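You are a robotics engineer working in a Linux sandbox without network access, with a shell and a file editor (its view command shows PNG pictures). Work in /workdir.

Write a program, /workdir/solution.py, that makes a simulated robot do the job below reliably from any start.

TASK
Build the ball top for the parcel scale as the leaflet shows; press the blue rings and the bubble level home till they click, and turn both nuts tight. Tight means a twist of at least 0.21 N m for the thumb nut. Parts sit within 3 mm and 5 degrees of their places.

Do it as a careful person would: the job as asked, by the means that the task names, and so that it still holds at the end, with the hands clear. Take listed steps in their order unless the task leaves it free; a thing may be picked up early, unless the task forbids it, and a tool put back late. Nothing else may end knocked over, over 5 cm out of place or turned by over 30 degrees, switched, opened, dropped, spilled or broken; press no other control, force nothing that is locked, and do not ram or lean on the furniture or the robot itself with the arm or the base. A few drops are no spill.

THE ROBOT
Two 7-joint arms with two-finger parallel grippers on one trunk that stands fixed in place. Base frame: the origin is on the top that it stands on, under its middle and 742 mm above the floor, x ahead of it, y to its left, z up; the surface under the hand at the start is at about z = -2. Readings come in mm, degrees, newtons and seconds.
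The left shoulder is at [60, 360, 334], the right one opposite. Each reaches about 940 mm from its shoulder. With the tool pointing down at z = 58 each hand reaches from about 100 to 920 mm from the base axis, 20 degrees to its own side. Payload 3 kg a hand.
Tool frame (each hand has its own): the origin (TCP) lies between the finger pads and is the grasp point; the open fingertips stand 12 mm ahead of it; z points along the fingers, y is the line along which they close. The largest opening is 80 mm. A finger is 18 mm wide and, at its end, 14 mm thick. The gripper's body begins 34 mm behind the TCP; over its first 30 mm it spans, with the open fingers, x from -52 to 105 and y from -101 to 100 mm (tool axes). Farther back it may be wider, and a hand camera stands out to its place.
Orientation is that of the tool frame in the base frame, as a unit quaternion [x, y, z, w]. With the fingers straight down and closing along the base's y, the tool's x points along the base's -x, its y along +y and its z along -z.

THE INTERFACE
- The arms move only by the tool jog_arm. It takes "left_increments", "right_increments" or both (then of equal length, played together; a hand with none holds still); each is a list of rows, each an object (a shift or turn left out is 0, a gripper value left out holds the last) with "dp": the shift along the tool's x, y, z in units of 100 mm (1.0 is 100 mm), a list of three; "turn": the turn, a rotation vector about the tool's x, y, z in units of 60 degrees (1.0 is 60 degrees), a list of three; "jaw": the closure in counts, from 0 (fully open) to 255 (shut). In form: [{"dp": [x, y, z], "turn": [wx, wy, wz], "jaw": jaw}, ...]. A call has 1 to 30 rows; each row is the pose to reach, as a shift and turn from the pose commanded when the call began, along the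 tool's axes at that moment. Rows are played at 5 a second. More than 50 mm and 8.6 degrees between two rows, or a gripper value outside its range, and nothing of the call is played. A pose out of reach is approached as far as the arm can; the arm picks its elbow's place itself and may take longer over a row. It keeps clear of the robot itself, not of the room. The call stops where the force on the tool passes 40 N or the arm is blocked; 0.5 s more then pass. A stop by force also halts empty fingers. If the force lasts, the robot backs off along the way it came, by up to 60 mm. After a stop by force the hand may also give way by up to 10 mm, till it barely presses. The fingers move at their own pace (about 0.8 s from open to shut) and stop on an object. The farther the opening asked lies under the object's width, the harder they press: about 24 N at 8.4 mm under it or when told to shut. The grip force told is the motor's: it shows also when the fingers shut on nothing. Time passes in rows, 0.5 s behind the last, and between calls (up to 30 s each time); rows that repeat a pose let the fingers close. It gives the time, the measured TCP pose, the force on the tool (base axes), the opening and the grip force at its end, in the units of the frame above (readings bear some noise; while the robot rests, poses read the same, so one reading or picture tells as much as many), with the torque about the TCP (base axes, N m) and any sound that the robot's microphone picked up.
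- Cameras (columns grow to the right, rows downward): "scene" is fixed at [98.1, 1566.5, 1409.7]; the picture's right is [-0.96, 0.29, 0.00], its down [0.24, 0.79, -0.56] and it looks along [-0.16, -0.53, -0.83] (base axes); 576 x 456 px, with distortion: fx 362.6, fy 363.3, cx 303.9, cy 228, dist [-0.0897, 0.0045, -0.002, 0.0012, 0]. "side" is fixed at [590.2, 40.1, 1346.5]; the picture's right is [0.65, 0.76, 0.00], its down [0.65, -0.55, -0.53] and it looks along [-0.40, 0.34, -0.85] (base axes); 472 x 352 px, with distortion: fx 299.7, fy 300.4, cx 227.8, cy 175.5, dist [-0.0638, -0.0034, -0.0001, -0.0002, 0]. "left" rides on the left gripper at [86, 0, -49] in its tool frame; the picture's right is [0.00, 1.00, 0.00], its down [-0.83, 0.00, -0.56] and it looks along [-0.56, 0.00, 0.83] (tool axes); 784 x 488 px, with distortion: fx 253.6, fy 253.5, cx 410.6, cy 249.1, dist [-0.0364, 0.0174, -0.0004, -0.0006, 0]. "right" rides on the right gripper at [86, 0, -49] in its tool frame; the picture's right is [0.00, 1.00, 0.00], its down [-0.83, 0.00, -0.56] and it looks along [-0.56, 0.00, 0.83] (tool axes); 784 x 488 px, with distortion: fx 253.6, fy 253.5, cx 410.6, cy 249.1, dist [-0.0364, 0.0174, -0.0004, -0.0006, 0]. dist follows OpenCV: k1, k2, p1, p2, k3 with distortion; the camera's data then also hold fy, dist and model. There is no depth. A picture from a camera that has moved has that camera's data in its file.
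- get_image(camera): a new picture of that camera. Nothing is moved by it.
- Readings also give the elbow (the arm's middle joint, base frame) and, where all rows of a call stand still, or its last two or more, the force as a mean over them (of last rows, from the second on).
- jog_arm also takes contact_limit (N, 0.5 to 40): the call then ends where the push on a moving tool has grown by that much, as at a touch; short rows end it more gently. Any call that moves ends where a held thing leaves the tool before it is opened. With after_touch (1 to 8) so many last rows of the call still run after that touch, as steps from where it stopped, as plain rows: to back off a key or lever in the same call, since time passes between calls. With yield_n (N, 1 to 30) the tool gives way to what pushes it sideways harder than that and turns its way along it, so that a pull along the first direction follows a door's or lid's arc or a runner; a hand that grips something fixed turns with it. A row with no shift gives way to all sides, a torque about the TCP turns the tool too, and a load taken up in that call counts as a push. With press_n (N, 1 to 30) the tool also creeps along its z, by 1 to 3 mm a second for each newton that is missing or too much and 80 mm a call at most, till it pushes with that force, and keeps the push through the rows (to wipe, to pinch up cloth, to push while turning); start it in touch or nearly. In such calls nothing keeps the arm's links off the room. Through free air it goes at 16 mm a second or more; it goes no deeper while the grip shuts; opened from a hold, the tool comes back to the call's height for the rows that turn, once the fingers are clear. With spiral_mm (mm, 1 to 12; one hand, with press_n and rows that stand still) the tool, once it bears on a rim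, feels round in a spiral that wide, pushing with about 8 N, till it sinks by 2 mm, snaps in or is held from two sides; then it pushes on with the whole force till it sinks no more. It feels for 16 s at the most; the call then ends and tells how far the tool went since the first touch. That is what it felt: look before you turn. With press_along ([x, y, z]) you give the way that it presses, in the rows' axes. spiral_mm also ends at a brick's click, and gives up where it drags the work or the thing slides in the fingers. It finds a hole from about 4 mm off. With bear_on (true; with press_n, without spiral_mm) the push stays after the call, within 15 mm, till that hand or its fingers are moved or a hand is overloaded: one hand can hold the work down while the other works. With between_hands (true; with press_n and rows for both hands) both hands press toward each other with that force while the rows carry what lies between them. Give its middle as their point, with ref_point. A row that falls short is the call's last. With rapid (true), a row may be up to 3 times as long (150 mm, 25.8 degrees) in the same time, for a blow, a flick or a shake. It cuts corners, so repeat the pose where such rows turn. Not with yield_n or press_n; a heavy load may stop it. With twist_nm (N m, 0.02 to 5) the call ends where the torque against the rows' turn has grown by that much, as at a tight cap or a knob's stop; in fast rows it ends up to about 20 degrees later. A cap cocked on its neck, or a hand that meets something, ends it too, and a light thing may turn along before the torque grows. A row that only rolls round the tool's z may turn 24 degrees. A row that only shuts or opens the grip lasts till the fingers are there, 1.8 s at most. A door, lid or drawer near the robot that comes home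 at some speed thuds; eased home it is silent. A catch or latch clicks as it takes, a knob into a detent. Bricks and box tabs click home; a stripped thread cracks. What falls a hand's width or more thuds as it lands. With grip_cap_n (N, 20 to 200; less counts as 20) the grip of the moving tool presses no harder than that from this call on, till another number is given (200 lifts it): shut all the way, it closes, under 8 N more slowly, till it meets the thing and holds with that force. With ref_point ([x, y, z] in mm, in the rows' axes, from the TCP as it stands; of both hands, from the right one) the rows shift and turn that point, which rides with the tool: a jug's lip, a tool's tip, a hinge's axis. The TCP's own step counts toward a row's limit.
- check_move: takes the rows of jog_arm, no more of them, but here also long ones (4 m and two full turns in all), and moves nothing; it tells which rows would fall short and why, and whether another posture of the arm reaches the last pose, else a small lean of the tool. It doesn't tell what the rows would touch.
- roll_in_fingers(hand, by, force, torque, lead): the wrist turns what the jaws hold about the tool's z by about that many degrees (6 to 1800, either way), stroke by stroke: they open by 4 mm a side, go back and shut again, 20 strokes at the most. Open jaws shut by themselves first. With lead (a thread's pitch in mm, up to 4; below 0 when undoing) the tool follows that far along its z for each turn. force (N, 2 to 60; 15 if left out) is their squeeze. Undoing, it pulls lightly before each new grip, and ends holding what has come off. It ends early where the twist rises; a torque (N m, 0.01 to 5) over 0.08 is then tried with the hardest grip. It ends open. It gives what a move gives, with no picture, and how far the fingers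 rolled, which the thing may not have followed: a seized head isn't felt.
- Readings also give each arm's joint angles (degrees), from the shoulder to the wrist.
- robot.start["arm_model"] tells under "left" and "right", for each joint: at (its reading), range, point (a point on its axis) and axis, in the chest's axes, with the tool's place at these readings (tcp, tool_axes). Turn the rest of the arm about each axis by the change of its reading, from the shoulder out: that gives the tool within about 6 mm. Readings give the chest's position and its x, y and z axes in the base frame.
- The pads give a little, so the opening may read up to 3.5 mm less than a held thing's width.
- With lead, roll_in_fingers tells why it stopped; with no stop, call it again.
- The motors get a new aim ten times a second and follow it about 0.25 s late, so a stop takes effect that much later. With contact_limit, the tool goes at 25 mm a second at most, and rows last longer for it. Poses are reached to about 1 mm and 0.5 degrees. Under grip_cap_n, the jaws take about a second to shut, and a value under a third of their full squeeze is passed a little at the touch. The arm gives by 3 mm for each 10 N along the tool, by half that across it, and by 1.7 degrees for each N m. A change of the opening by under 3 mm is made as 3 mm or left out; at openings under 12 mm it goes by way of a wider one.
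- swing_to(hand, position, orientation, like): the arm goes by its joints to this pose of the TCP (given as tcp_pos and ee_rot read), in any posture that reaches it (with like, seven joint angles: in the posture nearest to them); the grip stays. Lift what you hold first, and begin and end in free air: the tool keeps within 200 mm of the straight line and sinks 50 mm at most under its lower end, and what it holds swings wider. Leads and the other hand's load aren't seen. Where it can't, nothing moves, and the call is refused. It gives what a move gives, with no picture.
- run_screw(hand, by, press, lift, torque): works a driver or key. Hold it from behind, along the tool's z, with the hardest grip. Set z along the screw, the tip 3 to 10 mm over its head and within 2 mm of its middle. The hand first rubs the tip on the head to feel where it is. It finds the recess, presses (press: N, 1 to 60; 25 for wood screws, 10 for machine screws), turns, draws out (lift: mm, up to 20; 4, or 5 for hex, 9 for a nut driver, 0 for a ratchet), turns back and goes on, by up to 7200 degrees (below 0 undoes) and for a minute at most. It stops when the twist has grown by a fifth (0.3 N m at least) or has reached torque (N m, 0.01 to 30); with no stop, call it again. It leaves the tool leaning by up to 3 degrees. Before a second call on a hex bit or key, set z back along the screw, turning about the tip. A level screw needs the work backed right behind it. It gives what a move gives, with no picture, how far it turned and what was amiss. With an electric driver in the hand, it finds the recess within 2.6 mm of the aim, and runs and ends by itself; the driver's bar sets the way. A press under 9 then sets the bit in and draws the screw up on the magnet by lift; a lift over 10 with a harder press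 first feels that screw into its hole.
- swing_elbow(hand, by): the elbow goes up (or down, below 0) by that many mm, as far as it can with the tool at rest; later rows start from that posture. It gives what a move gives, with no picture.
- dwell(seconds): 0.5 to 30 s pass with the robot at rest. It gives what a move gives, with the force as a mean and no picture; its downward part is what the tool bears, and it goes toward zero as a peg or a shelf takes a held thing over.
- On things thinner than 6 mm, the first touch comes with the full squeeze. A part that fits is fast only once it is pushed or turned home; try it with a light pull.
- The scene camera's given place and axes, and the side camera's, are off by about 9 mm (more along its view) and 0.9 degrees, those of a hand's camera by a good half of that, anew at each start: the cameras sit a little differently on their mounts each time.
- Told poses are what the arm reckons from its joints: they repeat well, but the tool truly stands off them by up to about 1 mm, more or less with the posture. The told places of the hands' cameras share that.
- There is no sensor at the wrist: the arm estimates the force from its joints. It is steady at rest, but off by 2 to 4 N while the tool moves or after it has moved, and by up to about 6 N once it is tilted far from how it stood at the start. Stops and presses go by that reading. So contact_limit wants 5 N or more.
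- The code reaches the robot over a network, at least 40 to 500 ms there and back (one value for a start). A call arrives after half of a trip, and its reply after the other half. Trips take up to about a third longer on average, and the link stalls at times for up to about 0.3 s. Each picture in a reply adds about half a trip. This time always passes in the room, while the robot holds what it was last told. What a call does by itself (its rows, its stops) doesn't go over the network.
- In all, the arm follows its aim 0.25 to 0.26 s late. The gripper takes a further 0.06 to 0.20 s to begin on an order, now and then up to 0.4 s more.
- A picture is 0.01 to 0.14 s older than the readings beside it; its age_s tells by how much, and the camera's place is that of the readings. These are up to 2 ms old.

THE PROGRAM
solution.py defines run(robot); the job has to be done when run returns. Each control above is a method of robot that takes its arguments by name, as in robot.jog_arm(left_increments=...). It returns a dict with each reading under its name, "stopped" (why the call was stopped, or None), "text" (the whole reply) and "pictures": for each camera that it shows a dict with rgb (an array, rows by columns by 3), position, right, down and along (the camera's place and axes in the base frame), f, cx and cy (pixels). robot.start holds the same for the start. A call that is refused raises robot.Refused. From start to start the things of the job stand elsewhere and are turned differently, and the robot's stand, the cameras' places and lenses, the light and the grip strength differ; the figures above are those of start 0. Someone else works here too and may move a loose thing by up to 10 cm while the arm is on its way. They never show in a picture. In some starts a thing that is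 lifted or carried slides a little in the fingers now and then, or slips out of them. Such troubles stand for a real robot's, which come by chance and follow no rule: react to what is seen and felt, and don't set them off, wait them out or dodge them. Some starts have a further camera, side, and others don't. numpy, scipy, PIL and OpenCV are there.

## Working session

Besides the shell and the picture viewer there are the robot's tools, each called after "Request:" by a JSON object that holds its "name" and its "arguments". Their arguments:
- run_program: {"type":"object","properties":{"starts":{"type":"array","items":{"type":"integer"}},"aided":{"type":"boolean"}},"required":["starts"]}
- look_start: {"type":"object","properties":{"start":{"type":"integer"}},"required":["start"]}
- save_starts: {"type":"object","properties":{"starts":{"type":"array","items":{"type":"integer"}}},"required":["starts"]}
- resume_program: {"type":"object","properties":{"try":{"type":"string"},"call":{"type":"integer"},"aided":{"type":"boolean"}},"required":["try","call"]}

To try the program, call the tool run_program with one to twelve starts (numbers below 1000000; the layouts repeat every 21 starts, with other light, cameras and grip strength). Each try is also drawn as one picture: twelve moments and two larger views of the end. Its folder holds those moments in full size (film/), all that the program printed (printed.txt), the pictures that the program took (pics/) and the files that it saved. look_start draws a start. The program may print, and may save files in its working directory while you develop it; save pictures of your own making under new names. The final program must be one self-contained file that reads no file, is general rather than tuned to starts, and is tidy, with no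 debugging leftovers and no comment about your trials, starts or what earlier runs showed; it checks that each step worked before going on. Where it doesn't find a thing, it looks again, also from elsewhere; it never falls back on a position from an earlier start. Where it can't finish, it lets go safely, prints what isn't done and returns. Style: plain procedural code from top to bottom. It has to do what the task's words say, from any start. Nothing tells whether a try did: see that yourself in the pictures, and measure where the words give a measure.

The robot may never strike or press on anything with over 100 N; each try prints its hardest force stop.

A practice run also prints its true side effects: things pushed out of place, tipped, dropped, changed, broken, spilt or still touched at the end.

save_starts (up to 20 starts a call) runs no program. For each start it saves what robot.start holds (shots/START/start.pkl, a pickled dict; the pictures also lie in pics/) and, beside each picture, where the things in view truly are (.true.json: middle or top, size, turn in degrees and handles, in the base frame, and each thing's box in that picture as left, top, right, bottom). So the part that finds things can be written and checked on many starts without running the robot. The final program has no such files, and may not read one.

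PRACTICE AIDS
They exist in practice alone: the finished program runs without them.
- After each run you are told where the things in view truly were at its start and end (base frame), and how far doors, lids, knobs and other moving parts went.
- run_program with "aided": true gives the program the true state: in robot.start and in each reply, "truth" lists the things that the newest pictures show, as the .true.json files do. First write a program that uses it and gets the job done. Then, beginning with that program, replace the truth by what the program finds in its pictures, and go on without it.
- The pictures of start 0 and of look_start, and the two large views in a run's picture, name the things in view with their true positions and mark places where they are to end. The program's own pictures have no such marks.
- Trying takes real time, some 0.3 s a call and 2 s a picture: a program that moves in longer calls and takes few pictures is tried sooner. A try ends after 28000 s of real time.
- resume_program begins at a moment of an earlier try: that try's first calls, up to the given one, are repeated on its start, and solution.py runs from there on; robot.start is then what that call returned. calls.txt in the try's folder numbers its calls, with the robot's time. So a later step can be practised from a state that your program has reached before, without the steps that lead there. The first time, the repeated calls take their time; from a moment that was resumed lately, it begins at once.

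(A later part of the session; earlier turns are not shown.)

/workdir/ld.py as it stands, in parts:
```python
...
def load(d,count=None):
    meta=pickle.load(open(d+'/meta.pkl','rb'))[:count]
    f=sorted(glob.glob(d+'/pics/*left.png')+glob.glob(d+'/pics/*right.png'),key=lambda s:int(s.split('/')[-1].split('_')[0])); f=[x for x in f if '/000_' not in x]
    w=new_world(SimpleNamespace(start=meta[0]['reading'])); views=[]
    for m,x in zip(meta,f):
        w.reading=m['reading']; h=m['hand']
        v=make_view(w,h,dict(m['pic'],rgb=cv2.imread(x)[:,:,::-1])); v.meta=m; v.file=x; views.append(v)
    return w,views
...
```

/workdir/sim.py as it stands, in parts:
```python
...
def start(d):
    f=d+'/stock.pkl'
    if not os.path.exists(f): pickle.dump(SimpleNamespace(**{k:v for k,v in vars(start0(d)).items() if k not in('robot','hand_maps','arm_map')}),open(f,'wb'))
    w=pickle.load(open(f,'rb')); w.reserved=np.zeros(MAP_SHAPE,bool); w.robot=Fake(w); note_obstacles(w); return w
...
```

Request:
{"name": "run_program", "arguments": {"starts": [185,186,187,188,189,190]}}

```text
start 185: the program ran to its end; ended at 1123 s after 700 calls; force stops 0; side effects: none; picture: runs/077_start185/film.png
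truly, at the start (base frame, mm): ball top platter middle [334.0, 94.0, 33.0], turned -101.0 degrees; ball cup middle [375.0, 366.0, 16.0], turned 133.0 degrees; steel ball middle [437.0, -97.0, 18.0], turned 156.0 degrees; ball cup middle [425.0, 257.0, 16.0], turned 144.0 degrees; steel ball middle [533.0, 2.0, 12.0], turned 83.0 degrees; ball cup middle [166.0, 209.0, 16.0], turned 18.0 degrees; steel ball middle [459.0, -222.0, 12.0], turned -109.0 degrees; ball cup middle [224.0, 326.0, 16.0], turned 3.0 degrees; steel ball middle [214.0, -74.0, 12.0], turned 175.0 degrees; ball cup middle [356.0, 272.0, 16.0], turned 170.0 degrees; steel ball middle [460.0, -174.0, 12.0], turned -131.0 degrees; stop bar middle [539.0, 260.0, 13.0], turned -114.0 degrees; retaining ring middle [179.0, 103.0, 5.0], turned -140.0 degrees; retaining ring middle [122.0, -19.0, 5.0], turned -132.0 degrees; retaining ring middle [193.0, -163.0, 5.0], turned 174.0 degrees; retaining ring middle [96.0, -153.0, 5.0], turned -105.0 degrees
truly, at the end (base frame, mm): ball top platter middle [333.0, 94.0, 33.0], turned -101.0 degrees; steel ball middle [369.0, 169.0, 38.0], turned -56.0 degrees; ball cup middle [325.0, 96.0, 26.0], turned 103.0 degrees; steel ball middle [267.0, 25.0, 38.0], turned -65.0 degrees; ball cup middle [297.0, 182.0, 26.0], turned -4.0 degrees; steel ball middle [326.0, 96.0, 38.0], turned -169.0 degrees; ball cup middle [267.0, 26.0, 26.0], turned 34.0 degrees; steel ball middle [338.0, 11.0, 38.0], turned 134.0 degrees; ball cup middle [369.0, 169.0, 26.0], turned -131.0 degrees; steel ball middle [298.0, 182.0, 38.0], turned 178.0 degrees; stop bar middle [402.0, 82.0, 42.0], turned -101.0 degrees; retaining ring middle [338.0, 12.0, 38.0], turned -1.0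 degrees; retaining ring middle [267.0, 26.0, 38.0], turned -63.0 degrees; retaining ring middle [369.0, 169.0, 38.0], turned -3.0 degrees; retaining ring middle [297.0, 182.0, 38.0], turned -115.0 degrees; retaining ring middle [325.0, 96.0, 38.0], turned -23.0 degrees
A thumb nut is tight, at 0.36 N m.
A thumb nut is tight, at 0.39 N m.
The ball top is built.

start 186: the program ran to its end; ended at 1365 s after 751 calls; force stops 0; side effects: none; picture: runs/077_start186/film.png
truly, at the start (base frame, mm): ball top platter middle [351.0, 279.0, 25.0], turned -101.0 degrees; ball cup middle [515.0, 426.0, 8.0], turned -48.0 degrees; steel ball middle [455.0, 22.0, 4.0], turned 92.0 degrees; ball cup middle [147.0, 481.0, 8.0], turned -146.0 degrees; steel ball middle [309.0, 121.0, 4.0], turned -72.0 degrees; ball cup middle [382.0, 480.0, 8.0], turned -125.0 degrees; steel ball middle [555.0, 277.0, 4.0], turned 8.0 degrees; ball cup middle [219.0, 444.0, 8.0], turned -16.0 degrees; steel ball middle [378.0, 100.0, 4.0], turned -28.0 degrees; ball cup middle [314.0, 503.0, 8.0], turned 171.0 degrees; steel ball middle [201.0, 231.0, 4.0], turned -75.0 degrees; stop bar middle [549.0, 517.0, 5.0], turned 169.0 degrees; retaining ring middle [548.0, -48.0, -3.0], turned 62.0 degrees; retaining ring middle [253.0, 56.0, -3.0], turned 172.0 degrees; retaining ring middle [225.0, 306.0, -3.0], turned 176.0 degrees; retaining ring middle [196.0, 162.0, -3.0], turned -36.0 degrees
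truly, at the end (base frame, mm): ball top platter middle [351.0, 279.0, 25.0], turned -101.0 degrees; ball cup middle [356.0, 197.0, 18.0], turned -151.0 degrees; steel ball middle [343.0, 281.0, 30.0], turned 116.0 degrees; ball cup middle [284.0, 210.0, 18.0], turned 151.0 degrees; steel ball middle [356.0, 197.0, 30.0], turned -152.0 degrees; ball cup middle [385.0, 355.0, 18.0], turned -167.0 degrees; steel ball middle [284.0, 210.0, 30.0], turned -90.0 degrees; ball cup middle [343.0, 280.0, 18.0], turned -18.0 degrees; steel ball middle [385.0, 355.0, 30.0], turned 151.0 degrees; ball cup middle [315.0, 368.0, 18.0], turned -109.0 degrees; steel ball middle [315.0, 368.0, 30.0], turned -42.0 degrees; stop bar middle [420.0, 267.0, 35.0], turned 79.0 degrees; retaining ring middle [356.0, 197.0, 31.0], turned -73.0 degrees; retaining ring middle [385.0, 355.0, 31.0], turned -89.0 degrees; retaining ring middle [284.0, 210.0, 31.0], turned -71.0 degrees; retaining ring middle [315.0, 368.0, 31.0], turned -166.0 degrees
A thumb nut is tight, at 0.48 N m.
A thumb nut is tight, at 0.52 N m.
The ball top is built.

start 187: the program ran to its end; ended at 1080 s after 661 calls; force stops 0; side effects: none; picture: runs/077_start187/film.png
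truly, at the start (base frame, mm): ball top platter middle [335.0, 47.0, 31.0], turned 81.0 degrees; ball cup middle [457.0, 350.0, 13.0], turned 71.0 degrees; steel ball middle [323.0, 370.0, 10.0], turned -64.0 degrees; ball cup middle [311.0, 289.0, 13.0], turned 154.0 degrees; steel ball middle [551.0, 195.0, 10.0], turned -39.0 degrees; ball cup middle [383.0, 251.0, 13.0], turned 99.0 degrees; steel ball middle [485.0, 89.0, 15.0], turned 14.0 degrees; ball cup middle [234.0, 231.0, 13.0], turned -6.0 degrees; steel ball middle [65.0, -125.0, 10.0], turned -76.0 degrees; ball cup middle [168.0, 168.0, 13.0], turned -128.0 degrees; steel ball middle [553.0, -227.0, 10.0], turned -18.0 degrees; stop bar middle [518.0, 247.0, 10.0], turned -99.0 degrees; retaining ring middle [170.0, 22.0, 3.0], turned 15.0 degrees; retaining ring middle [221.0, -133.0, 3.0], turned 161.0 degrees; retaining ring middle [286.0, -144.0, 3.0], turned 25.0 degrees; retaining ring middle [403.0, -226.0, 3.0], turned -159.0 degrees
truly, at the end (base frame, mm): ball top platter middle [335.0, 48.0, 31.0], turned 81.0 degrees; ball cup middle [328.0, 130.0, 23.0], turned 84.0 degrees; steel ball middle [344.0, 47.0, 36.0], turned 68.0 degrees; ball cup middle [343.0, 47.0, 23.0], turned -54.0 degrees; steel ball middle [302.0, -28.0, 36.0], turned -115.0 degrees; ball cup middle [302.0, -28.0, 23.0], turned 21.0 degrees; steel ball middle [328.0, 130.0, 36.0], turned 105.0 degrees; ball cup middle [398.0, 119.0, 23.0], turned -52.0 degrees; steel ball middle [399.0, 119.0, 36.0], turned -46.0 degrees; ball cup middle [374.0, -40.0, 23.0], turned 74.0 degrees; steel ball middle [374.0, -40.0, 36.0], turned -98.0 degrees; stop bar middle [266.0, 59.0, 40.0], turned 81.0 degrees; retaining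 ring middle [398.0, 119.0, 36.0], turned 45.0 degrees; retaining ring middle [302.0, -28.0, 36.0], turned 42.0 degrees; retaining ring middle [343.0, 47.0, 36.0], turned 85.0 degrees; retaining ring middle [374.0, -40.0, 36.0], turned -138.0 degrees
A thumb nut is tight, at 0.39 N m.
A thumb nut is tight, at 0.49 N m.
The ball top is built.

start 188: the program ran to its end; ended at 1665 s after 887 calls; force stops 0; side effects: none; picture: runs/077_start188/film.png
truly, at the start (base frame, mm): ball top platter middle [345.0, 304.0, 32.0], turned -96.0 degrees; ball cup middle [199.0, 520.0, 15.0], turned -92.0 degrees; steel ball middle [434.0, -16.0, 11.0], turned -15.0 degrees; ball cup middle [201.0, 360.0, 15.0], turned 69.0 degrees; steel ball middle [536.0, 473.0, 11.0], turned -163.0 degrees; ball cup middle [452.0, 499.0, 15.0], turned 63.0 degrees; steel ball middle [540.0, 140.0, 11.0], turned -64.0 degrees; ball cup middle [194.0, 453.0, 15.0], turned -143.0 degrees; steel ball middle [258.0, 97.0, 11.0], turned 163.0 degrees; ball cup middle [297.0, 504.0, 15.0], turned -50.0 degrees; steel ball middle [489.0, 55.0, 11.0], turned 170.0 degrees; stop bar middle [611.0, 560.0, 12.0], turned -171.0 degrees; retaining ring middle [58.0, 223.0, 5.0], turned 74.0 degrees; retaining ring middle [184.0, 6.0, 5.0], turned 128.0 degrees; retaining ring middle [213.0, 276.0, 5.0], turned -20.0 degrees; retaining ring middle [328.0, 22.0, 5.0], turned -79.0 degrees
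truly, at the end (base frame, mm): ball top platter middle [345.0, 304.0, 32.0], turned -96.0 degrees; ball cup middle [337.0, 306.0, 25.0], turned 79.0 degrees; steel ball middle [374.0, 382.0, 37.0], turned 127.0 degrees; ball cup middle [286.0, 229.0, 25.0], turned 120.0 degrees; steel ball middle [302.0, 389.0, 37.0], turned -121.0 degrees; ball cup middle [374.0, 382.0, 25.0], turned -141.0 degrees; steel ball middle [286.0, 230.0, 37.0], turned 84.0 degrees; ball cup middle [302.0, 389.0, 25.0], turned 145.0 degrees; steel ball middle [358.0, 222.0, 37.0], turned 168.0 degrees; ball cup middle [358.0, 223.0, 25.0], turned 130.0 degrees; steel ball middle [337.0, 305.0, 37.0], turned -43.0 degrees; stop bar middle [415.0, 298.0, 42.0], turned 85.0 degrees; retaining ring middle [286.0, 229.0, 38.0], turned 137.0 degrees; retaining ring middle [337.0, 306.0, 38.0], turned 172.0 degrees; retaining ring middle [302.0, 389.0, 38.0], turned 51.0 degrees; retaining ring middle [358.0, 223.0, 38.0], turned -44.0 degrees
A thumb nut is tight, at 0.40 N m.
A thumb nut is tight, at 0.37 N m.
The ball top is built.

start 189: the program ran to its end; ended at 1397 s after 830 calls; force stops 0; side effects: none; picture: runs/077_start189/film.png
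truly, at the start (base frame, mm): ball top platter middle [405.0, 483.0, 26.0], turned -103.0 degrees; ball cup middle [369.0, 712.0, 9.0], turned -142.0 degrees; steel ball middle [388.0, 644.0, 5.0], turned -14.0 degrees; ball cup middle [243.0, 647.0, 9.0], turned -156.0 degrees; steel ball middle [579.0, 213.0, 5.0], turned 139.0 degrees; ball cup middle [483.0, 757.0, 9.0], turned -111.0 degrees; steel ball middle [428.0, 321.0, 5.0], turned -142.0 degrees; ball cup middle [298.0, 844.0, 9.0], turned -134.0 degrees; steel ball middle [346.0, 243.0, 5.0], turned 6.0 degrees; ball cup middle [479.0, 682.0, 9.0], turned -74.0 degrees; steel ball middle [407.0, 246.0, 5.0], turned -24.0 degrees; stop bar middle [607.0, 655.0, 6.0], turned -101.0 degrees; retaining ring middle [185.0, 299.0, -2.0], turned 133.0 degrees; retaining ring middle [244.0, 542.0, -2.0], turned -138.0 degrees; retaining ring middle [536.0, 138.0, -2.0], turned 125.0 degrees; retaining ring middle [285.0, 293.0, -2.0], turned 67.0 degrees
truly, at the end (base frame, mm): ball top platter middle [405.0, 483.0, 26.0], turned -104.0 degrees; ball cup middle [335.0, 417.0, 19.0], turned -97.0 degrees; steel ball middle [374.0, 573.0, 31.0], turned 28.0 degrees; ball cup middle [397.0, 484.0, 19.0], turned 132.0 degrees; steel ball middle [397.0, 484.0, 31.0], turned -148.0 degrees; ball cup middle [373.0, 573.0, 19.0], turned 85.0 degrees; steel ball middle [405.0, 400.0, 31.0], turned -135.0 degrees; ball cup middle [443.0, 557.0, 19.0], turned -117.0 degrees; steel ball middle [335.0, 418.0, 31.0], turned -16.0 degrees; ball cup middle [405.0, 401.0, 19.0], turned -178.0 degrees; steel ball middle [442.0, 557.0, 31.0], turned 22.0 degrees; stop bar middle [473.0, 466.0, 36.0], turned -104.0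 degrees; retaining ring middle [335.0, 417.0, 32.0], turned 111.0 degrees; retaining ring middle [405.0, 401.0, 32.0], turned 29.0 degrees; retaining ring middle [397.0, 484.0, 32.0], turned 118.0 degrees; retaining ring middle [373.0, 573.0, 32.0], turned -56.0 degrees
A thumb nut is tight, at 0.40 N m.
A thumb nut is tight, at 0.41 N m.
The ball top is built.

start 190: the program ran to its end; ended at 983 s after 661 calls; force stops 0; side effects: none; picture: runs/077_start190/film.png
truly, at the start (base frame, mm): ball top platter middle [450.0, 716.0, 30.0], turned -101.0 degrees; ball cup middle [306.0, 685.0, 12.0], turned -15.0 degrees; steel ball middle [474.0, 928.0, 9.0], turned 107.0 degrees; ball cup middle [252.0, 874.0, 12.0], turned 63.0 degrees; steel ball middle [477.0, 487.0, 9.0], turned -121.0 degrees; ball cup middle [339.0, 983.0, 12.0], turned 128.0 degrees; steel ball middle [330.0, 756.0, 9.0], turned 81.0 degrees; ball cup middle [407.0, 980.0, 12.0], turned 97.0 degrees; steel ball middle [561.0, 387.0, 9.0], turned 163.0 degrees; ball cup middle [637.0, 844.0, 12.0], turned -136.0 degrees; steel ball middle [557.0, 439.0, 9.0], turned 163.0 degrees; stop bar middle [685.0, 918.0, 9.0], turned 176.0 degrees; retaining ring middle [325.0, 557.0, 2.0], turned 88.0 degrees; retaining ring middle [329.0, 457.0, 2.0], turned -3.0 degrees; retaining ring middle [400.0, 521.0, 2.0], turned 60.0 degrees; retaining ring middle [224.0, 652.0, 2.0], turned 115.0 degrees
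truly, at the end (base frame, mm): ball top platter middle [450.0, 716.0, 30.0], turned -101.0 degrees; ball cup middle [385.0, 647.0, 22.0], turned -6.0 degrees; steel ball middle [455.0, 633.0, 35.0], turned -53.0 degrees; ball cup middle [442.0, 718.0, 22.0], turned 13.0 degrees; steel ball middle [442.0, 717.0, 35.0], turned -118.0 degrees; ball cup middle [455.0, 634.0, 22.0], turned 4.0 degrees; steel ball middle [485.0, 791.0, 35.0], turned 0.0 degrees; ball cup middle [485.0, 791.0, 22.0], turned 156.0 degrees; ball cup middle [414.0, 804.0, 22.0], turned -5.0 degrees; steel ball middle [385.0, 648.0, 35.0], turned -13.0 degrees; stop bar middle [519.0, 702.0, 39.0], turned 79.0 degrees; retaining ring middle [455.0, 634.0, 35.0], turned -14.0 degrees; retaining ring middle [414.0, 804.0, 35.0], turned 150.0 degrees; retaining ring middle [442.0, 718.0, 35.0], turned 108.0 degrees; retaining ring middle [485.0, 791.0, 35.0], turned -95.0 degrees; retaining ring middle [385.0, 647.0, 35.0], turned -121.0 degrees
A thumb nut is tight, at 0.40 N m.
A thumb nut is tight, at 0.32 N m.
The ball top is built.
```

```bash
cd /workdir; cmp solution.py fallback3.py && echo same
```

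```text
same
```

Request:
{"name": "run_program", "arguments": {"starts": [191,192,193,194,195,196]}}

```text
start 191: the program ran to its end; ended at 1195 s after 658 calls; force stops 0; side effects: none; picture: runs/078_start191/film.png
truly, at the start (base frame, mm): ball top platter middle [521.0, 495.0, 25.0], turned -123.0 degrees; ball cup middle [651.0, 767.0, 8.0], turned 50.0 degrees; steel ball middle [666.0, 399.0, 4.0], turned -81.0 degrees; ball cup middle [384.0, 706.0, 8.0], turned 155.0 degrees; steel ball middle [442.0, 235.0, 4.0], turned -153.0 degrees; ball cup middle [626.0, 645.0, 8.0], turned 94.0 degrees; steel ball middle [538.0, 101.0, 4.0], turned 86.0 degrees; ball cup middle [455.0, 686.0, 8.0], turned 90.0 degrees; steel ball middle [572.0, 682.0, 4.0], turned -129.0 degrees; ball cup middle [324.0, 601.0, 8.0], turned 61.0 degrees; steel ball middle [536.0, 262.0, 10.0], turned 58.0 degrees; stop bar middle [754.0, 609.0, 5.0], turned -123.0 degrees; retaining ring middle [271.0, 494.0, -3.0], turned -25.0 degrees; retaining ring middle [487.0, 186.0, -3.0], turned 90.0 degrees; retaining ring middle [328.0, 372.0, -3.0], turned 52.0 degrees; retaining ring middle [417.0, 331.0, -3.0], turned -28.0 degrees
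truly, at the end (base frame, mm): ball top platter middle [521.0, 495.0, 25.0], turned -123.0 degrees; ball cup middle [434.0, 456.0, 18.0], turned -145.0 degrees; steel ball middle [434.0, 457.0, 30.0], turned -80.0 degrees; ball cup middle [515.0, 499.0, 18.0], turned 103.0 degrees; steel ball middle [494.0, 418.0, 30.0], turned 164.0 degrees; ball cup middle [494.0, 417.0, 18.0], turned -10.0 degrees; steel ball middle [522.0, 590.0, 30.0], turned -158.0 degrees; ball cup middle [522.0, 591.0, 18.0], turned -144.0 degrees; steel ball middle [515.0, 499.0, 30.0], turned -173.0 degrees; ball cup middle [582.0, 551.0, 18.0], turned 67.0 degrees; steel ball middle [582.0, 551.0, 30.0], turned 135.0 degrees; stop bar middle [580.0, 456.0, 35.0], turned -123.0 degrees; retaining ring middle [434.0, 456.0, 31.0], turned -89.0 degrees; retaining ring middle [515.0, 499.0, 31.0], turned 107.0 degrees; retaining ring middle [522.0, 591.0, 31.0], turned 139.0 degrees; retaining ring middle [582.0, 551.0, 31.0], turned 169.0 degrees
A thumb nut is tight, at 0.38 N m.
A thumb nut is tight, at 0.32 N m.
The ball top is built.

start 192: the program ran to its end; ended at 1224 s after 704 calls; force stops 2, the hardest at 43 N; side effects: none; picture: runs/078_start192/film.png
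truly, at the start (base frame, mm): ball top platter middle [287.0, 132.0, 31.0], turned 174.0 degrees; ball cup middle [282.0, 381.0, 13.0], turned 56.0 degrees; steel ball middle [507.0, 145.0, 10.0], turned 13.0 degrees; ball cup middle [279.0, 278.0, 13.0], turned -99.0 degrees; steel ball middle [512.0, 267.0, 10.0], turned -25.0 degrees; ball cup middle [314.0, -53.0, 13.0], turned -22.0 degrees; steel ball middle [296.0, -121.0, 10.0], turned -168.0 degrees; ball cup middle [196.0, 369.0, 13.0], turned 88.0 degrees; steel ball middle [499.0, 6.0, 10.0], turned 95.0 degrees; ball cup middle [378.0, 289.0, 13.0], turned -166.0 degrees; steel ball middle [511.0, 213.0, 10.0], turned 106.0 degrees; stop bar middle [458.0, 291.0, 10.0], turned -96.0 degrees; retaining ring middle [229.0, -69.0, 3.0], turned -20.0 degrees; retaining ring middle [251.0, -6.0, 3.0], turned -92.0 degrees; retaining ring middle [392.0, -100.0, 3.0], turned -15.0 degrees; retaining ring middle [157.0, -174.0, 3.0], turned -31.0 degrees
truly, at the end (base frame, mm): ball top platter middle [285.0, 134.0, 31.0], turned 173.0 degrees; ball cup middle [371.0, 175.0, 23.0], turned 68.0 degrees; steel ball middle [371.0, 175.0, 36.0], turned 33.0 degrees; ball cup middle [287.0, 141.0, 23.0], turned -87.0 degrees; steel ball middle [287.0, 141.0, 36.0], turned 74.0 degrees; ball cup middle [204.0, 125.0, 23.0], turned -99.0 degrees; steel ball middle [204.0, 124.0, 36.0], turned 73.0 degrees; ball cup middle [213.0, 196.0, 23.0], turned 91.0 degrees; steel ball middle [213.0, 196.0, 36.0], turned -130.0 degrees; ball cup middle [362.0, 103.0, 23.0], turned -105.0 degrees; steel ball middle [362.0, 103.0, 36.0], turned 82.0 degrees; stop bar middle [276.0, 64.0, 40.0], turned 172.0 degrees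; retaining ring middle [287.0, 141.0, 36.0], turned 152.0 degrees; retaining ring middle [371.0, 175.0, 36.0], turned 20.0 degrees; retaining ring middle [204.0, 125.0, 36.0], turned -180.0 degrees; retaining ring middle [362.0, 103.0, 36.0], turned -3.0 degrees
A thumb nut is tight, at 0.38 N m.
A thumb nut is tight, at 0.36 N m.
The ball top is built.

start 193: the program ran to its end; ended at 1289 s after 685 calls; force stops 0; side effects: none; picture: runs/078_start193/film.png
truly, at the start (base frame, mm): ball top platter middle [374.0, 302.0, 25.0], turned -100.0 degrees; ball cup middle [199.0, 478.0, 7.0], turned 13.0 degrees; steel ball middle [493.0, 307.0, 4.0], turned 110.0 degrees; ball cup middle [241.0, 547.0, 7.0], turned -159.0 degrees; ball cup middle [195.0, 275.0, 7.0], turned 60.0 degrees; steel ball middle [410.0, 82.0, 4.0], turned 58.0 degrees; ball cup middle [400.0, 505.0, 7.0], turned 106.0 degrees; ball cup middle [329.0, 499.0, 7.0], turned -88.0 degrees; steel ball middle [472.0, 202.0, 4.0], turned -130.0 degrees; stop bar middle [564.0, 469.0, 4.0], turned -95.0 degrees; retaining ring middle [289.0, 94.0, -3.0], turned -135.0 degrees; retaining ring middle [514.0, -16.0, -3.0], turned -97.0 degrees; retaining ring middle [362.0, 21.0, -3.0], turned -55.0 degrees; retaining ring middle [188.0, 192.0, -3.0], turned 159.0 degrees; bubble level middle [489.0, 533.0, 1.0], turned -62.0 degrees; thumb nut middle [433.0, -16.0, -1.0], turned 132.0 degrees
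truly, at the end (base frame, mm): ball top platter middle [374.0, 303.0, 25.0], turned -100.0 degrees; ball cup middle [337.0, 391.0, 17.0], turned -27.0 degrees; steel ball middle [365.0, 305.0, 30.0], turned -157.0 degrees; ball cup middle [408.0, 378.0, 17.0], turned 12.0 degrees; steel ball middle [308.0, 234.0, 30.0], turned 93.0 degrees; ball cup middle [308.0, 234.0, 17.0], turned 159.0 degrees; steel ball middle [379.0, 221.0, 30.0], turned -12.0 degrees; ball cup middle [365.0, 305.0, 17.0], turned -150.0 degrees; steel ball middle [408.0, 378.0, 30.0], turned -135.0 degrees; ball cup middle [378.0, 221.0, 17.0], turned 82.0 degrees; steel ball middle [337.0, 391.0, 30.0], turned -112.0 degrees; stop bar middle [442.0, 290.0, 34.0], turned -100.0 degrees; retaining ring middle [308.0, 234.0, 30.0], turned 96.0 degrees; retaining ring middle [408.0, 378.0, 30.0], turned 54.0 degrees; retaining ring middle [365.0, 305.0, 30.0], turned 102.0 degrees; retaining ring middle [378.0, 221.0, 30.0], turned -165.0 degrees
A thumb nut is tight, at 0.56 N m.
A thumb nut is tight, at 0.67 N m.
The ball top is built.

start 194: the program ran to its end; ended at 1510 s after 813 calls; force stops 2, the hardest at 40 N; side effects: none; picture: runs/078_start194/film.png
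truly, at the start (base frame, mm): ball top platter middle [271.0, 380.0, 25.0], turned 91.0 degrees; ball cup middle [212.0, 581.0, 7.0], turned -165.0 degrees; steel ball middle [470.0, 367.0, 9.0], turned 142.0 degrees; ball cup middle [415.0, 548.0, 7.0], turned -174.0 degrees; steel ball middle [266.0, 60.0, 4.0], turned -27.0 degrees; ball cup middle [140.0, 522.0, 7.0], turned 124.0 degrees; steel ball middle [553.0, 61.0, 4.0], turned -39.0 degrees; ball cup middle [308.0, 555.0, 7.0], turned 55.0 degrees; steel ball middle [360.0, 34.0, 4.0], turned -173.0 degrees; ball cup middle [571.0, 609.0, 7.0], turned -126.0 degrees; steel ball middle [440.0, -25.0, 4.0], turned 149.0 degrees; stop bar middle [473.0, 534.0, 4.0], turned -93.0 degrees; retaining ring middle [102.0, 65.0, -3.0], turned 65.0 degrees; retaining ring middle [46.0, 194.0, -3.0], turned -95.0 degrees; retaining ring middle [171.0, 139.0, -3.0], turned -19.0 degrees; retaining ring middle [642.0, 44.0, -3.0], turned 35.0 degrees
truly, at the end (base frame, mm): ball top platter middle [323.0, 134.0, 25.0], turned 92.0 degrees; ball cup middle [331.0, 135.0, 17.0], turned -11.0 degrees; steel ball middle [372.0, 215.0, 30.0], turned -135.0 degrees; steel ball middle [300.0, 213.0, 30.0], turned 170.0 degrees; ball cup middle [372.0, 215.0, 17.0], turned 66.0 degrees; steel ball middle [331.0, 134.0, 30.0], turned -76.0 degrees; steel ball middle [305.0, 53.0, 30.0], turned 133.0 degrees; ball cup middle [300.0, 213.0, 17.0], turned 117.0 degrees; steel ball middle [378.0, 57.0, 30.0], turned 45.0 degrees; stop bar middle [253.0, 132.0, 34.0], turned 92.0 degrees; retaining ring middle [331.0, 135.0, 30.0], turned -10.0 degrees; retaining ring middle [378.0, 57.0, 30.0], turned 117.0 degrees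; retaining ring middle [300.0, 213.0, 30.0], turned 60.0 degrees; retaining ring middle [372.0, 215.0, 30.0], turned -69.0 degrees; retaining ring middle [306.0, 53.0, 30.0], turned 10.0 degrees; bubble level middle [386.0, 136.0, 21.0], turned -70.0 degrees
A thumb nut is tight, at 0.35 N m.
A thumb nut is tight, at 0.41 N m.
The ball top is built.

start 195: the program ran to its end; ended at 486 s after 207 calls; force stops 0; side effects: none; picture: runs/078_start195/film.png
truly, at the start (base frame, mm): ball top platter middle [613.0, 747.0, 31.0], turned 53.0 degrees; ball cup middle [724.0, 918.0, 13.0], turned 4.0 degrees; steel ball middle [738.0, 633.0, 15.0], turned 59.0 degrees; ball cup middle [744.0, 1064.0, 13.0], turned 20.0 degrees; steel ball middle [709.0, 397.0, 10.0], turned -138.0 degrees; ball cup middle [590.0, 1053.0, 13.0], turned 84.0 degrees; steel ball middle [550.0, 925.0, 10.0], turned 168.0 degrees; ball cup middle [658.0, 1002.0, 13.0], turned 80.0 degrees; steel ball middle [659.0, 930.0, 10.0], turned -7.0 degrees; ball cup middle [856.0, 836.0, 13.0], turned 111.0 degrees; steel ball middle [662.0, 468.0, 10.0], turned -46.0 degrees; stop bar middle [965.0, 875.0, 10.0], turned -47.0 degrees; retaining ring middle [484.0, 826.0, 3.0], turned 66.0 degrees; retaining ring middle [513.0, 584.0, 3.0], turned -83.0 degrees; retaining ring middle [798.0, 782.0, 3.0], turned -162.0 degrees; retaining ring middle [577.0, 550.0, 3.0], turned 133.0 degrees
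truly, at the end (base frame, mm): ball top platter middle [613.0, 747.0, 31.0], turned 53.0 degrees; ball cup middle [549.0, 696.0, 23.0], turned 169.0 degrees; steel ball middle [738.0, 633.0, 15.0], turned 59.0 degrees; ball cup middle [744.0, 1064.0, 13.0], turned 20.0 degrees; steel ball middle [709.0, 397.0, 10.0], turned -138.0 degrees; ball cup middle [645.0, 823.0, 23.0], turned 160.0 degrees; steel ball middle [550.0, 925.0, 10.0], turned 168.0 degrees; ball cup middle [620.0, 743.0, 23.0], turned 51.0 degrees; steel ball middle [659.0, 930.0, 10.0], turned -7.0 degrees; ball cup middle [856.0, 836.0, 13.0], turned 111.0 degrees; steel ball middle [662.0, 468.0, 10.0], turned -46.0 degrees; stop bar middle [965.0, 875.0, 10.0], turned -47.0 degrees; retaining ring middle [484.0, 826.0, 3.0], turned 66.0 degrees; retaining ring middle [513.0, 584.0, 3.0], turned -83.0 degrees; retaining ring middle [588.0, 472.0, 3.0], turned 21.0 degrees; retaining ring middle [577.0, 550.0, 3.0], turned 133.0 degrees
Not finished: no cup is in sight and in reach. Not fitted: 2 x cup, 5 x ball, 5 x ring, 1 x level, 1 x bar, 2 x nut

start 196: the program ran to its end; ended at 1249 s after 677 calls; force stops 0; side effects: none; picture: runs/078_start196/film.png
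truly, at the start (base frame, mm): ball top platter middle [316.0, 138.0, 26.0], turned -84.0 degrees; ball cup middle [302.0, 379.0, 8.0], turned -149.0 degrees; steel ball middle [400.0, -76.0, 5.0], turned -34.0 degrees; ball cup middle [165.0, 219.0, 8.0], turned 13.0 degrees; steel ball middle [160.0, 60.0, 5.0], turned -69.0 degrees; ball cup middle [185.0, 404.0, 8.0], turned -67.0 degrees; steel ball middle [440.0, -146.0, 5.0], turned 17.0 degrees; ball cup middle [370.0, 427.0, 8.0], turned -60.0 degrees; ball cup middle [501.0, 405.0, 8.0], turned -4.0 degrees; steel ball middle [575.0, -170.0, 5.0], turned 62.0 degrees; stop bar middle [448.0, 320.0, 5.0], turned -85.0 degrees; retaining ring middle [139.0, 118.0, -2.0], turned -66.0 degrees; retaining ring middle [117.0, -11.0, -2.0], turned 131.0 degrees; retaining ring middle [514.0, -189.0, -2.0], turned -128.0 degrees; bubble level middle [309.0, 298.0, 2.0], turned 158.0 degrees; thumb nut middle [332.0, -192.0, 0.0], turned -37.0 degrees
truly, at the end (base frame, mm): ball top platter middle [316.0, 138.0, 26.0], turned -84.0 degrees; ball cup middle [308.0, 136.0, 18.0], turned 56.0 degrees; steel ball middle [308.0, 137.0, 31.0], turned -68.0 degrees; ball cup middle [257.0, 213.0, 18.0], turned 15.0 degrees; steel ball middle [329.0, 219.0, 31.0], turned 86.0 degrees; ball cup middle [272.0, 53.0, 18.0], turned 147.0 degrees; steel ball middle [344.0, 60.0, 31.0], turned 59.0 degrees; ball cup middle [344.0, 59.0, 18.0], turned -131.0 degrees; steel ball middle [257.0, 213.0, 31.0], turned 160.0 degrees; ball cup middle [328.0, 219.0, 18.0], turned -48.0 degrees; steel ball middle [272.0, 53.0, 31.0], turned -105.0 degrees; stop bar middle [385.0, 145.0, 35.0], turned -85.0 degrees; retaining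 ring middle [257.0, 213.0, 31.0], turned -111.0 degrees; retaining ring middle [308.0, 136.0, 31.0], turned -124.0 degrees; retaining ring middle [272.0, 53.0, 31.0], turned -178.0 degrees; retaining ring middle [328.0, 219.0, 31.0], turned -59.0 degrees
A thumb nut is tight, at 0.70 N m.
A thumb nut is tight, at 0.44 N m.
The ball top is built.
```

```bash
cd /workdir; python - <<'E'
import glob,re,cv2,json,numpy as np
END={185:(333,94,33,-101),186:(351,279,25,-101),187:(335,48,31,81),188:(345,304,32,-96),189:(405,483,26,-104),190:(450,716,30,-101),191:(521,495,25,-123),192:(285,134,31,173),193:(374,303,25,-100),194:(323,134,25,92),196:(316,138,26,-84)}
ims=[];tops=[]
def top(f,e):
    c=json.load(open(f[:-3]+'json')); a=np.radians(e[3]); v,u=np.indices((200,290)); x=(u-145)*1.05; y=(110-v)*1.05
    P=np.stack([e[0]+x*np.cos(a)-y*np.sin(a),e[1]+x*np.sin(a)+y*np.cos(a),0*x+e[2]+22],-1)
    pos=c.get('position') or c.get('position_mm'); r=(P-pos)@np.array([c['right'],c['down'],c['along']]).T
    m=np.stack([c['f']*r[...,0]/r[...,2].clip(1)+c['cx'],c['f']*r[...,1]/r[...,2].clip(1)+c['cy']],-1)
    return cv2.remap(cv2.imread(f),np.float32(m),None,cv2.INTER_LINEAR)
for d in sorted(glob.glob('runs/07[78]_*')):
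    L=[l.split() for l in open(d+'/calls.txt') if l[0].isdigit()]
    s=''.join({'jog_arm':'j','swing_to':'s','get_image':'P'}.get(l[3],'?') for l in L)
    P=sorted(glob.glob(d+'/pics/*.png'),key=lambda p:int(p.split('/')[-1].split('_')[0])); P=P[len(P)-s.count('P'):]
    if int(d[-3:]) in END:
        k=max(i for i,m in enumerate(re.finditer('P',s)) if s[m.start()-40:m.start()]=='j'*40 and i<len(P)-1)
        im=np.hstack([cv2.resize(cv2.imread(f)[:400],(345,176),interpolation=cv2.INTER_AREA) for f in (P[k],P[-1])]); cv2.putText(im,d[-3:],(4,170),0,0.6,(0,255,255),2); im[:,-4:]=255; tops.append(im)
    for m in re.finditer(r'(s+P){4,}',s):
        k=s[:m.start()].count('P')
        if k==0: continue
        print(d[5:],L[m.start()][0],m.group().count('P'),s[m.start()-22:m.start()],'|',s[m.end():m.end()+14])
        im=np.hstack([cv2.resize(cv2.imread(P[k-1])[60:440,220:600],(190,190),interpolation=cv2.INTER_AREA),cv2.resize(cv2.imread(P[k])[70:370,250:550],(190,190),interpolation=cv2.INTER_AREA)])
        cv2.putText(im,d[-3:]+' @'+L[m.start()][0],(4,16),0,0.55,(0,255,255),2); im[:,-3:]=255; ims.append(im)
for name,I,n in (('a',tops,2),('b',ims,4)):
    while len(I)%n: I.append(0*I[0])
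    cv2.imwrite('v/%s.png'%name,np.vstack([np.hstack(I[i:i+n]) for i in range(0,len(I),n)]))
E
```

```text
077_start186 88 5 sssssPsPsjssssPjjjjjjj | jsPjjjjjsPjPjj
077_start186 127 5 jsPjPjjjjjPjsPjjjjjjjj | jsPjjjjjsPjPjj
077_start186 309 5 sPjjjjjsssPjPjjjjjPssj | jsPjjjjjsssPjP
077_start187 174 5 sPjPjjjjjPjsPjjjjjjssj | sjssjjPjjjjjsP
077_start188 273 5 sPjjjjjsssssPjPjjjjjPj | jsPjjjjjsPjPjj
077_start188 412 5 jjjPjssssssPjjjjsssssj | jsssssPjjjjjsP
077_start188 527 5 PjjjjjjjjjjjPjsPjjjjjj | jsPjjjjjssjssj
077_start188 568 5 ssjssjjPjjjjjssjjjjssj | sjssPjjjjjsssP
077_start188 746 5 jjjjjjjPjssjjPjjjjjjjj | jsPjjjjjsssjsj
077_start189 375 5 jPjjjjjjjjjjPjssPjjjjj | sjssPsPsPjsPjj
077_start189 462 5 jjjjjjjjjPjsssPjjjjjjj | jsPjjjjjjjsssP
077_start189 487 5 PsssPssPsPsPjsPjjjjjjj | jsPsPsPsPsPjsP
077_start189 503 5 jjjjjjsssPsssPssPsPsPj | jsPsPsPsPsPsPs
077_start189 514 20 ssPssPsPsPjsPsPsPsPsPj | jsssssssPjjjjj
078_start191 302 5 PjjjjjjjjjjPjsPjjjjjjj | jsPjjjjjsPjPjj
078_start192 158 5 jjjjPssjssssssPjjjjjjj | jsPjjjjjsPjPjj
078_start193 110 5 sssPjPjjjjjPjsPjjjjjjj | jsPjjjjjsPjPjj
078_start193 260 5 jjPjsPjjjjjsPjPjjjjjPj | jsPjjjjjsPjPjj
078_start194 97 5 sPjjjjjsjjjjjsPjjjjjjj | jsPjjjjjssssss
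078_start195 164 5 jPjsPjjjjjsssssssjjjjj | jsPsPsPsPsPsPs
078_start195 175 15 ssssssjjjjjsPsPsPsPsPj | sss
```

View /workdir/v/a.png

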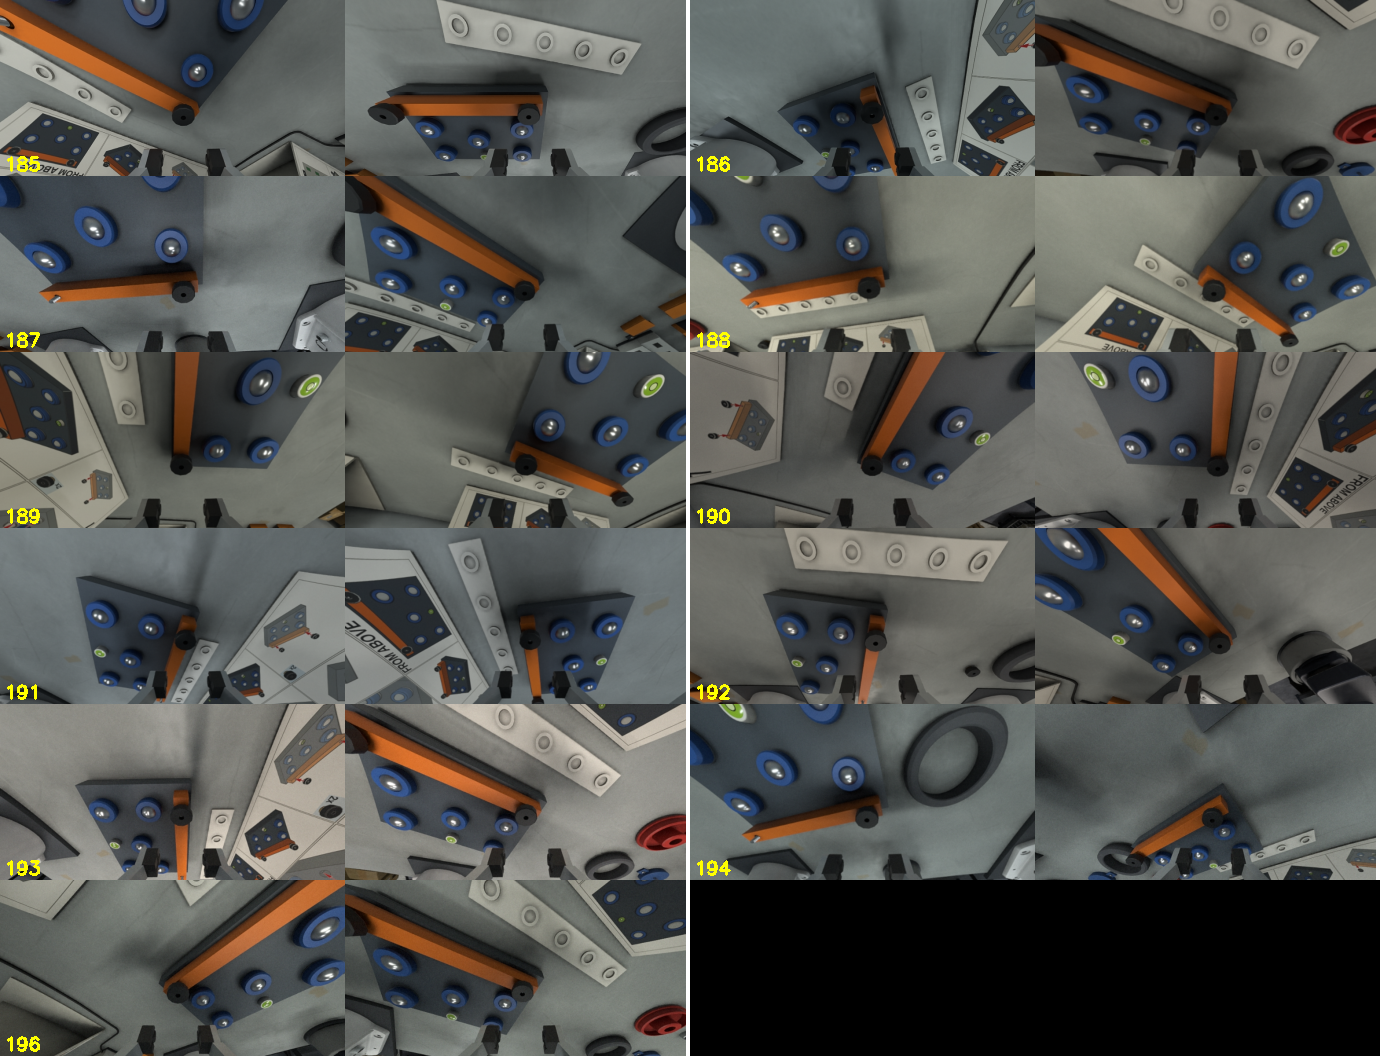

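View /workdir/v/b.png

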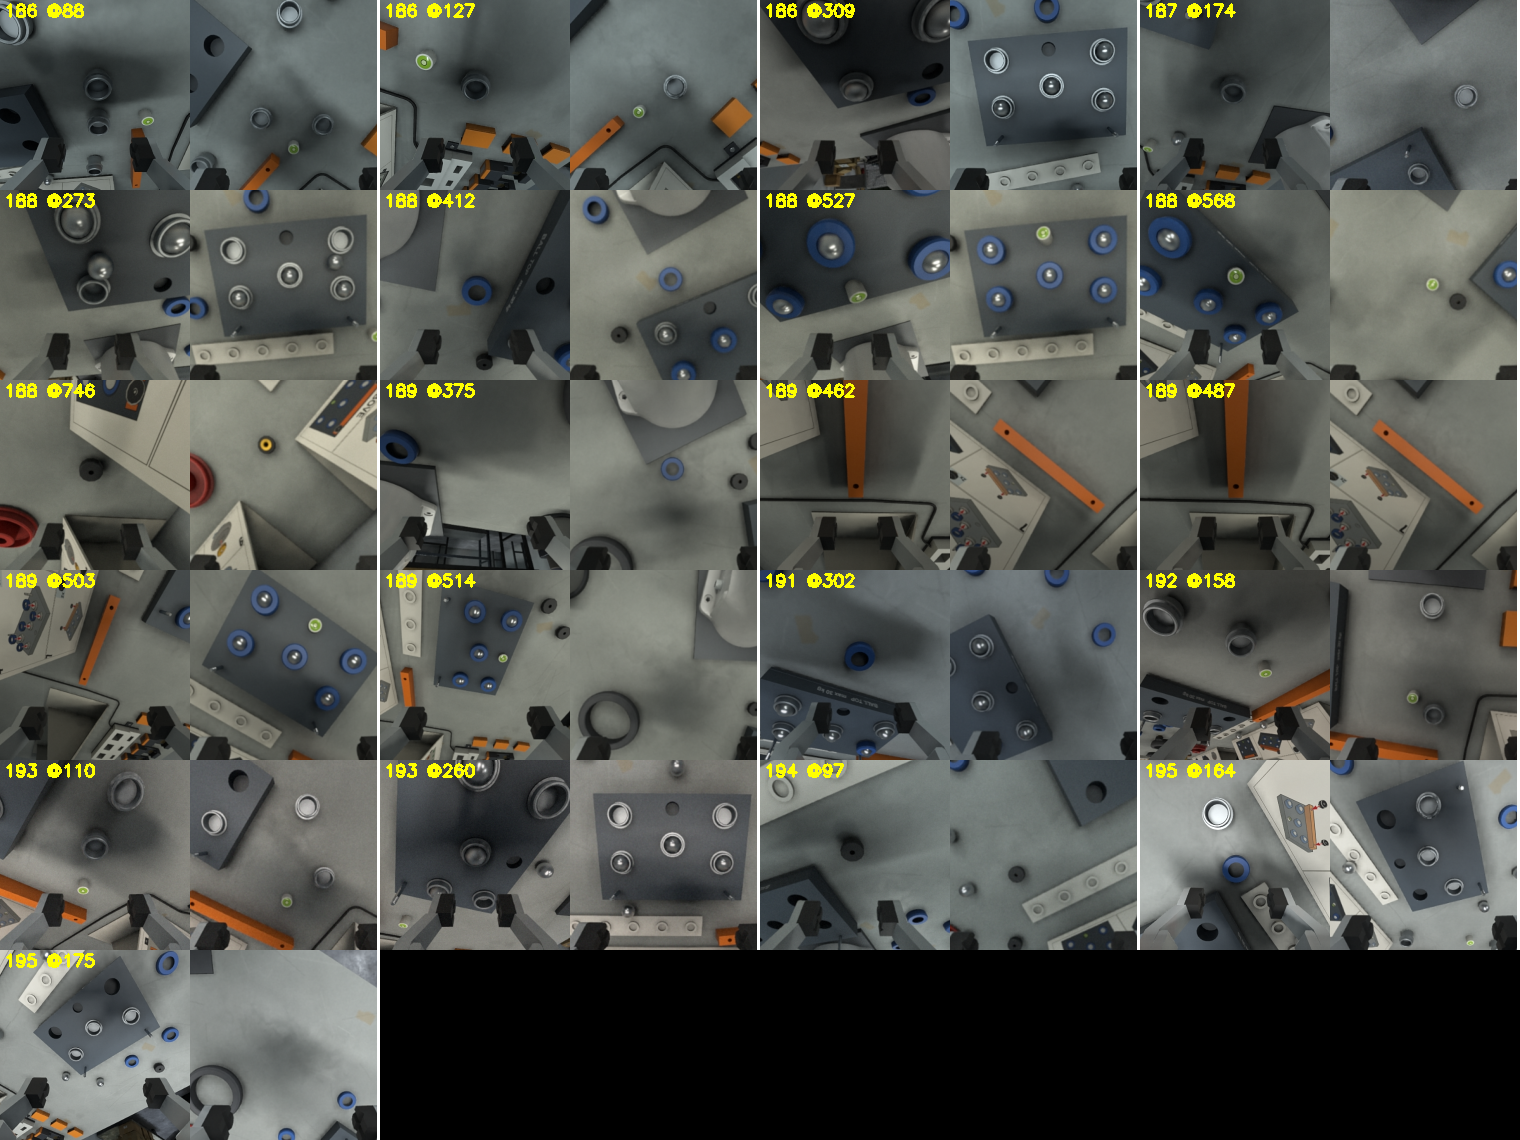

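```bash
cd /workdir && cmp solution.py runs/078_start196/solution.py && echo same && python3 -m py_compile solution.py && echo compiles && grep -nE "open\(|pickle|\.true\.json|\"truth\"|imwrite|imread" solution.py; ls runs | tail -14
```

```text
same
compiles
075_start142
076_start142
077_start185
077_start186
077_start187
077_start188
077_start189
077_start190
078_start191
078_start192
078_start193
078_start194
078_start195
078_start196
```

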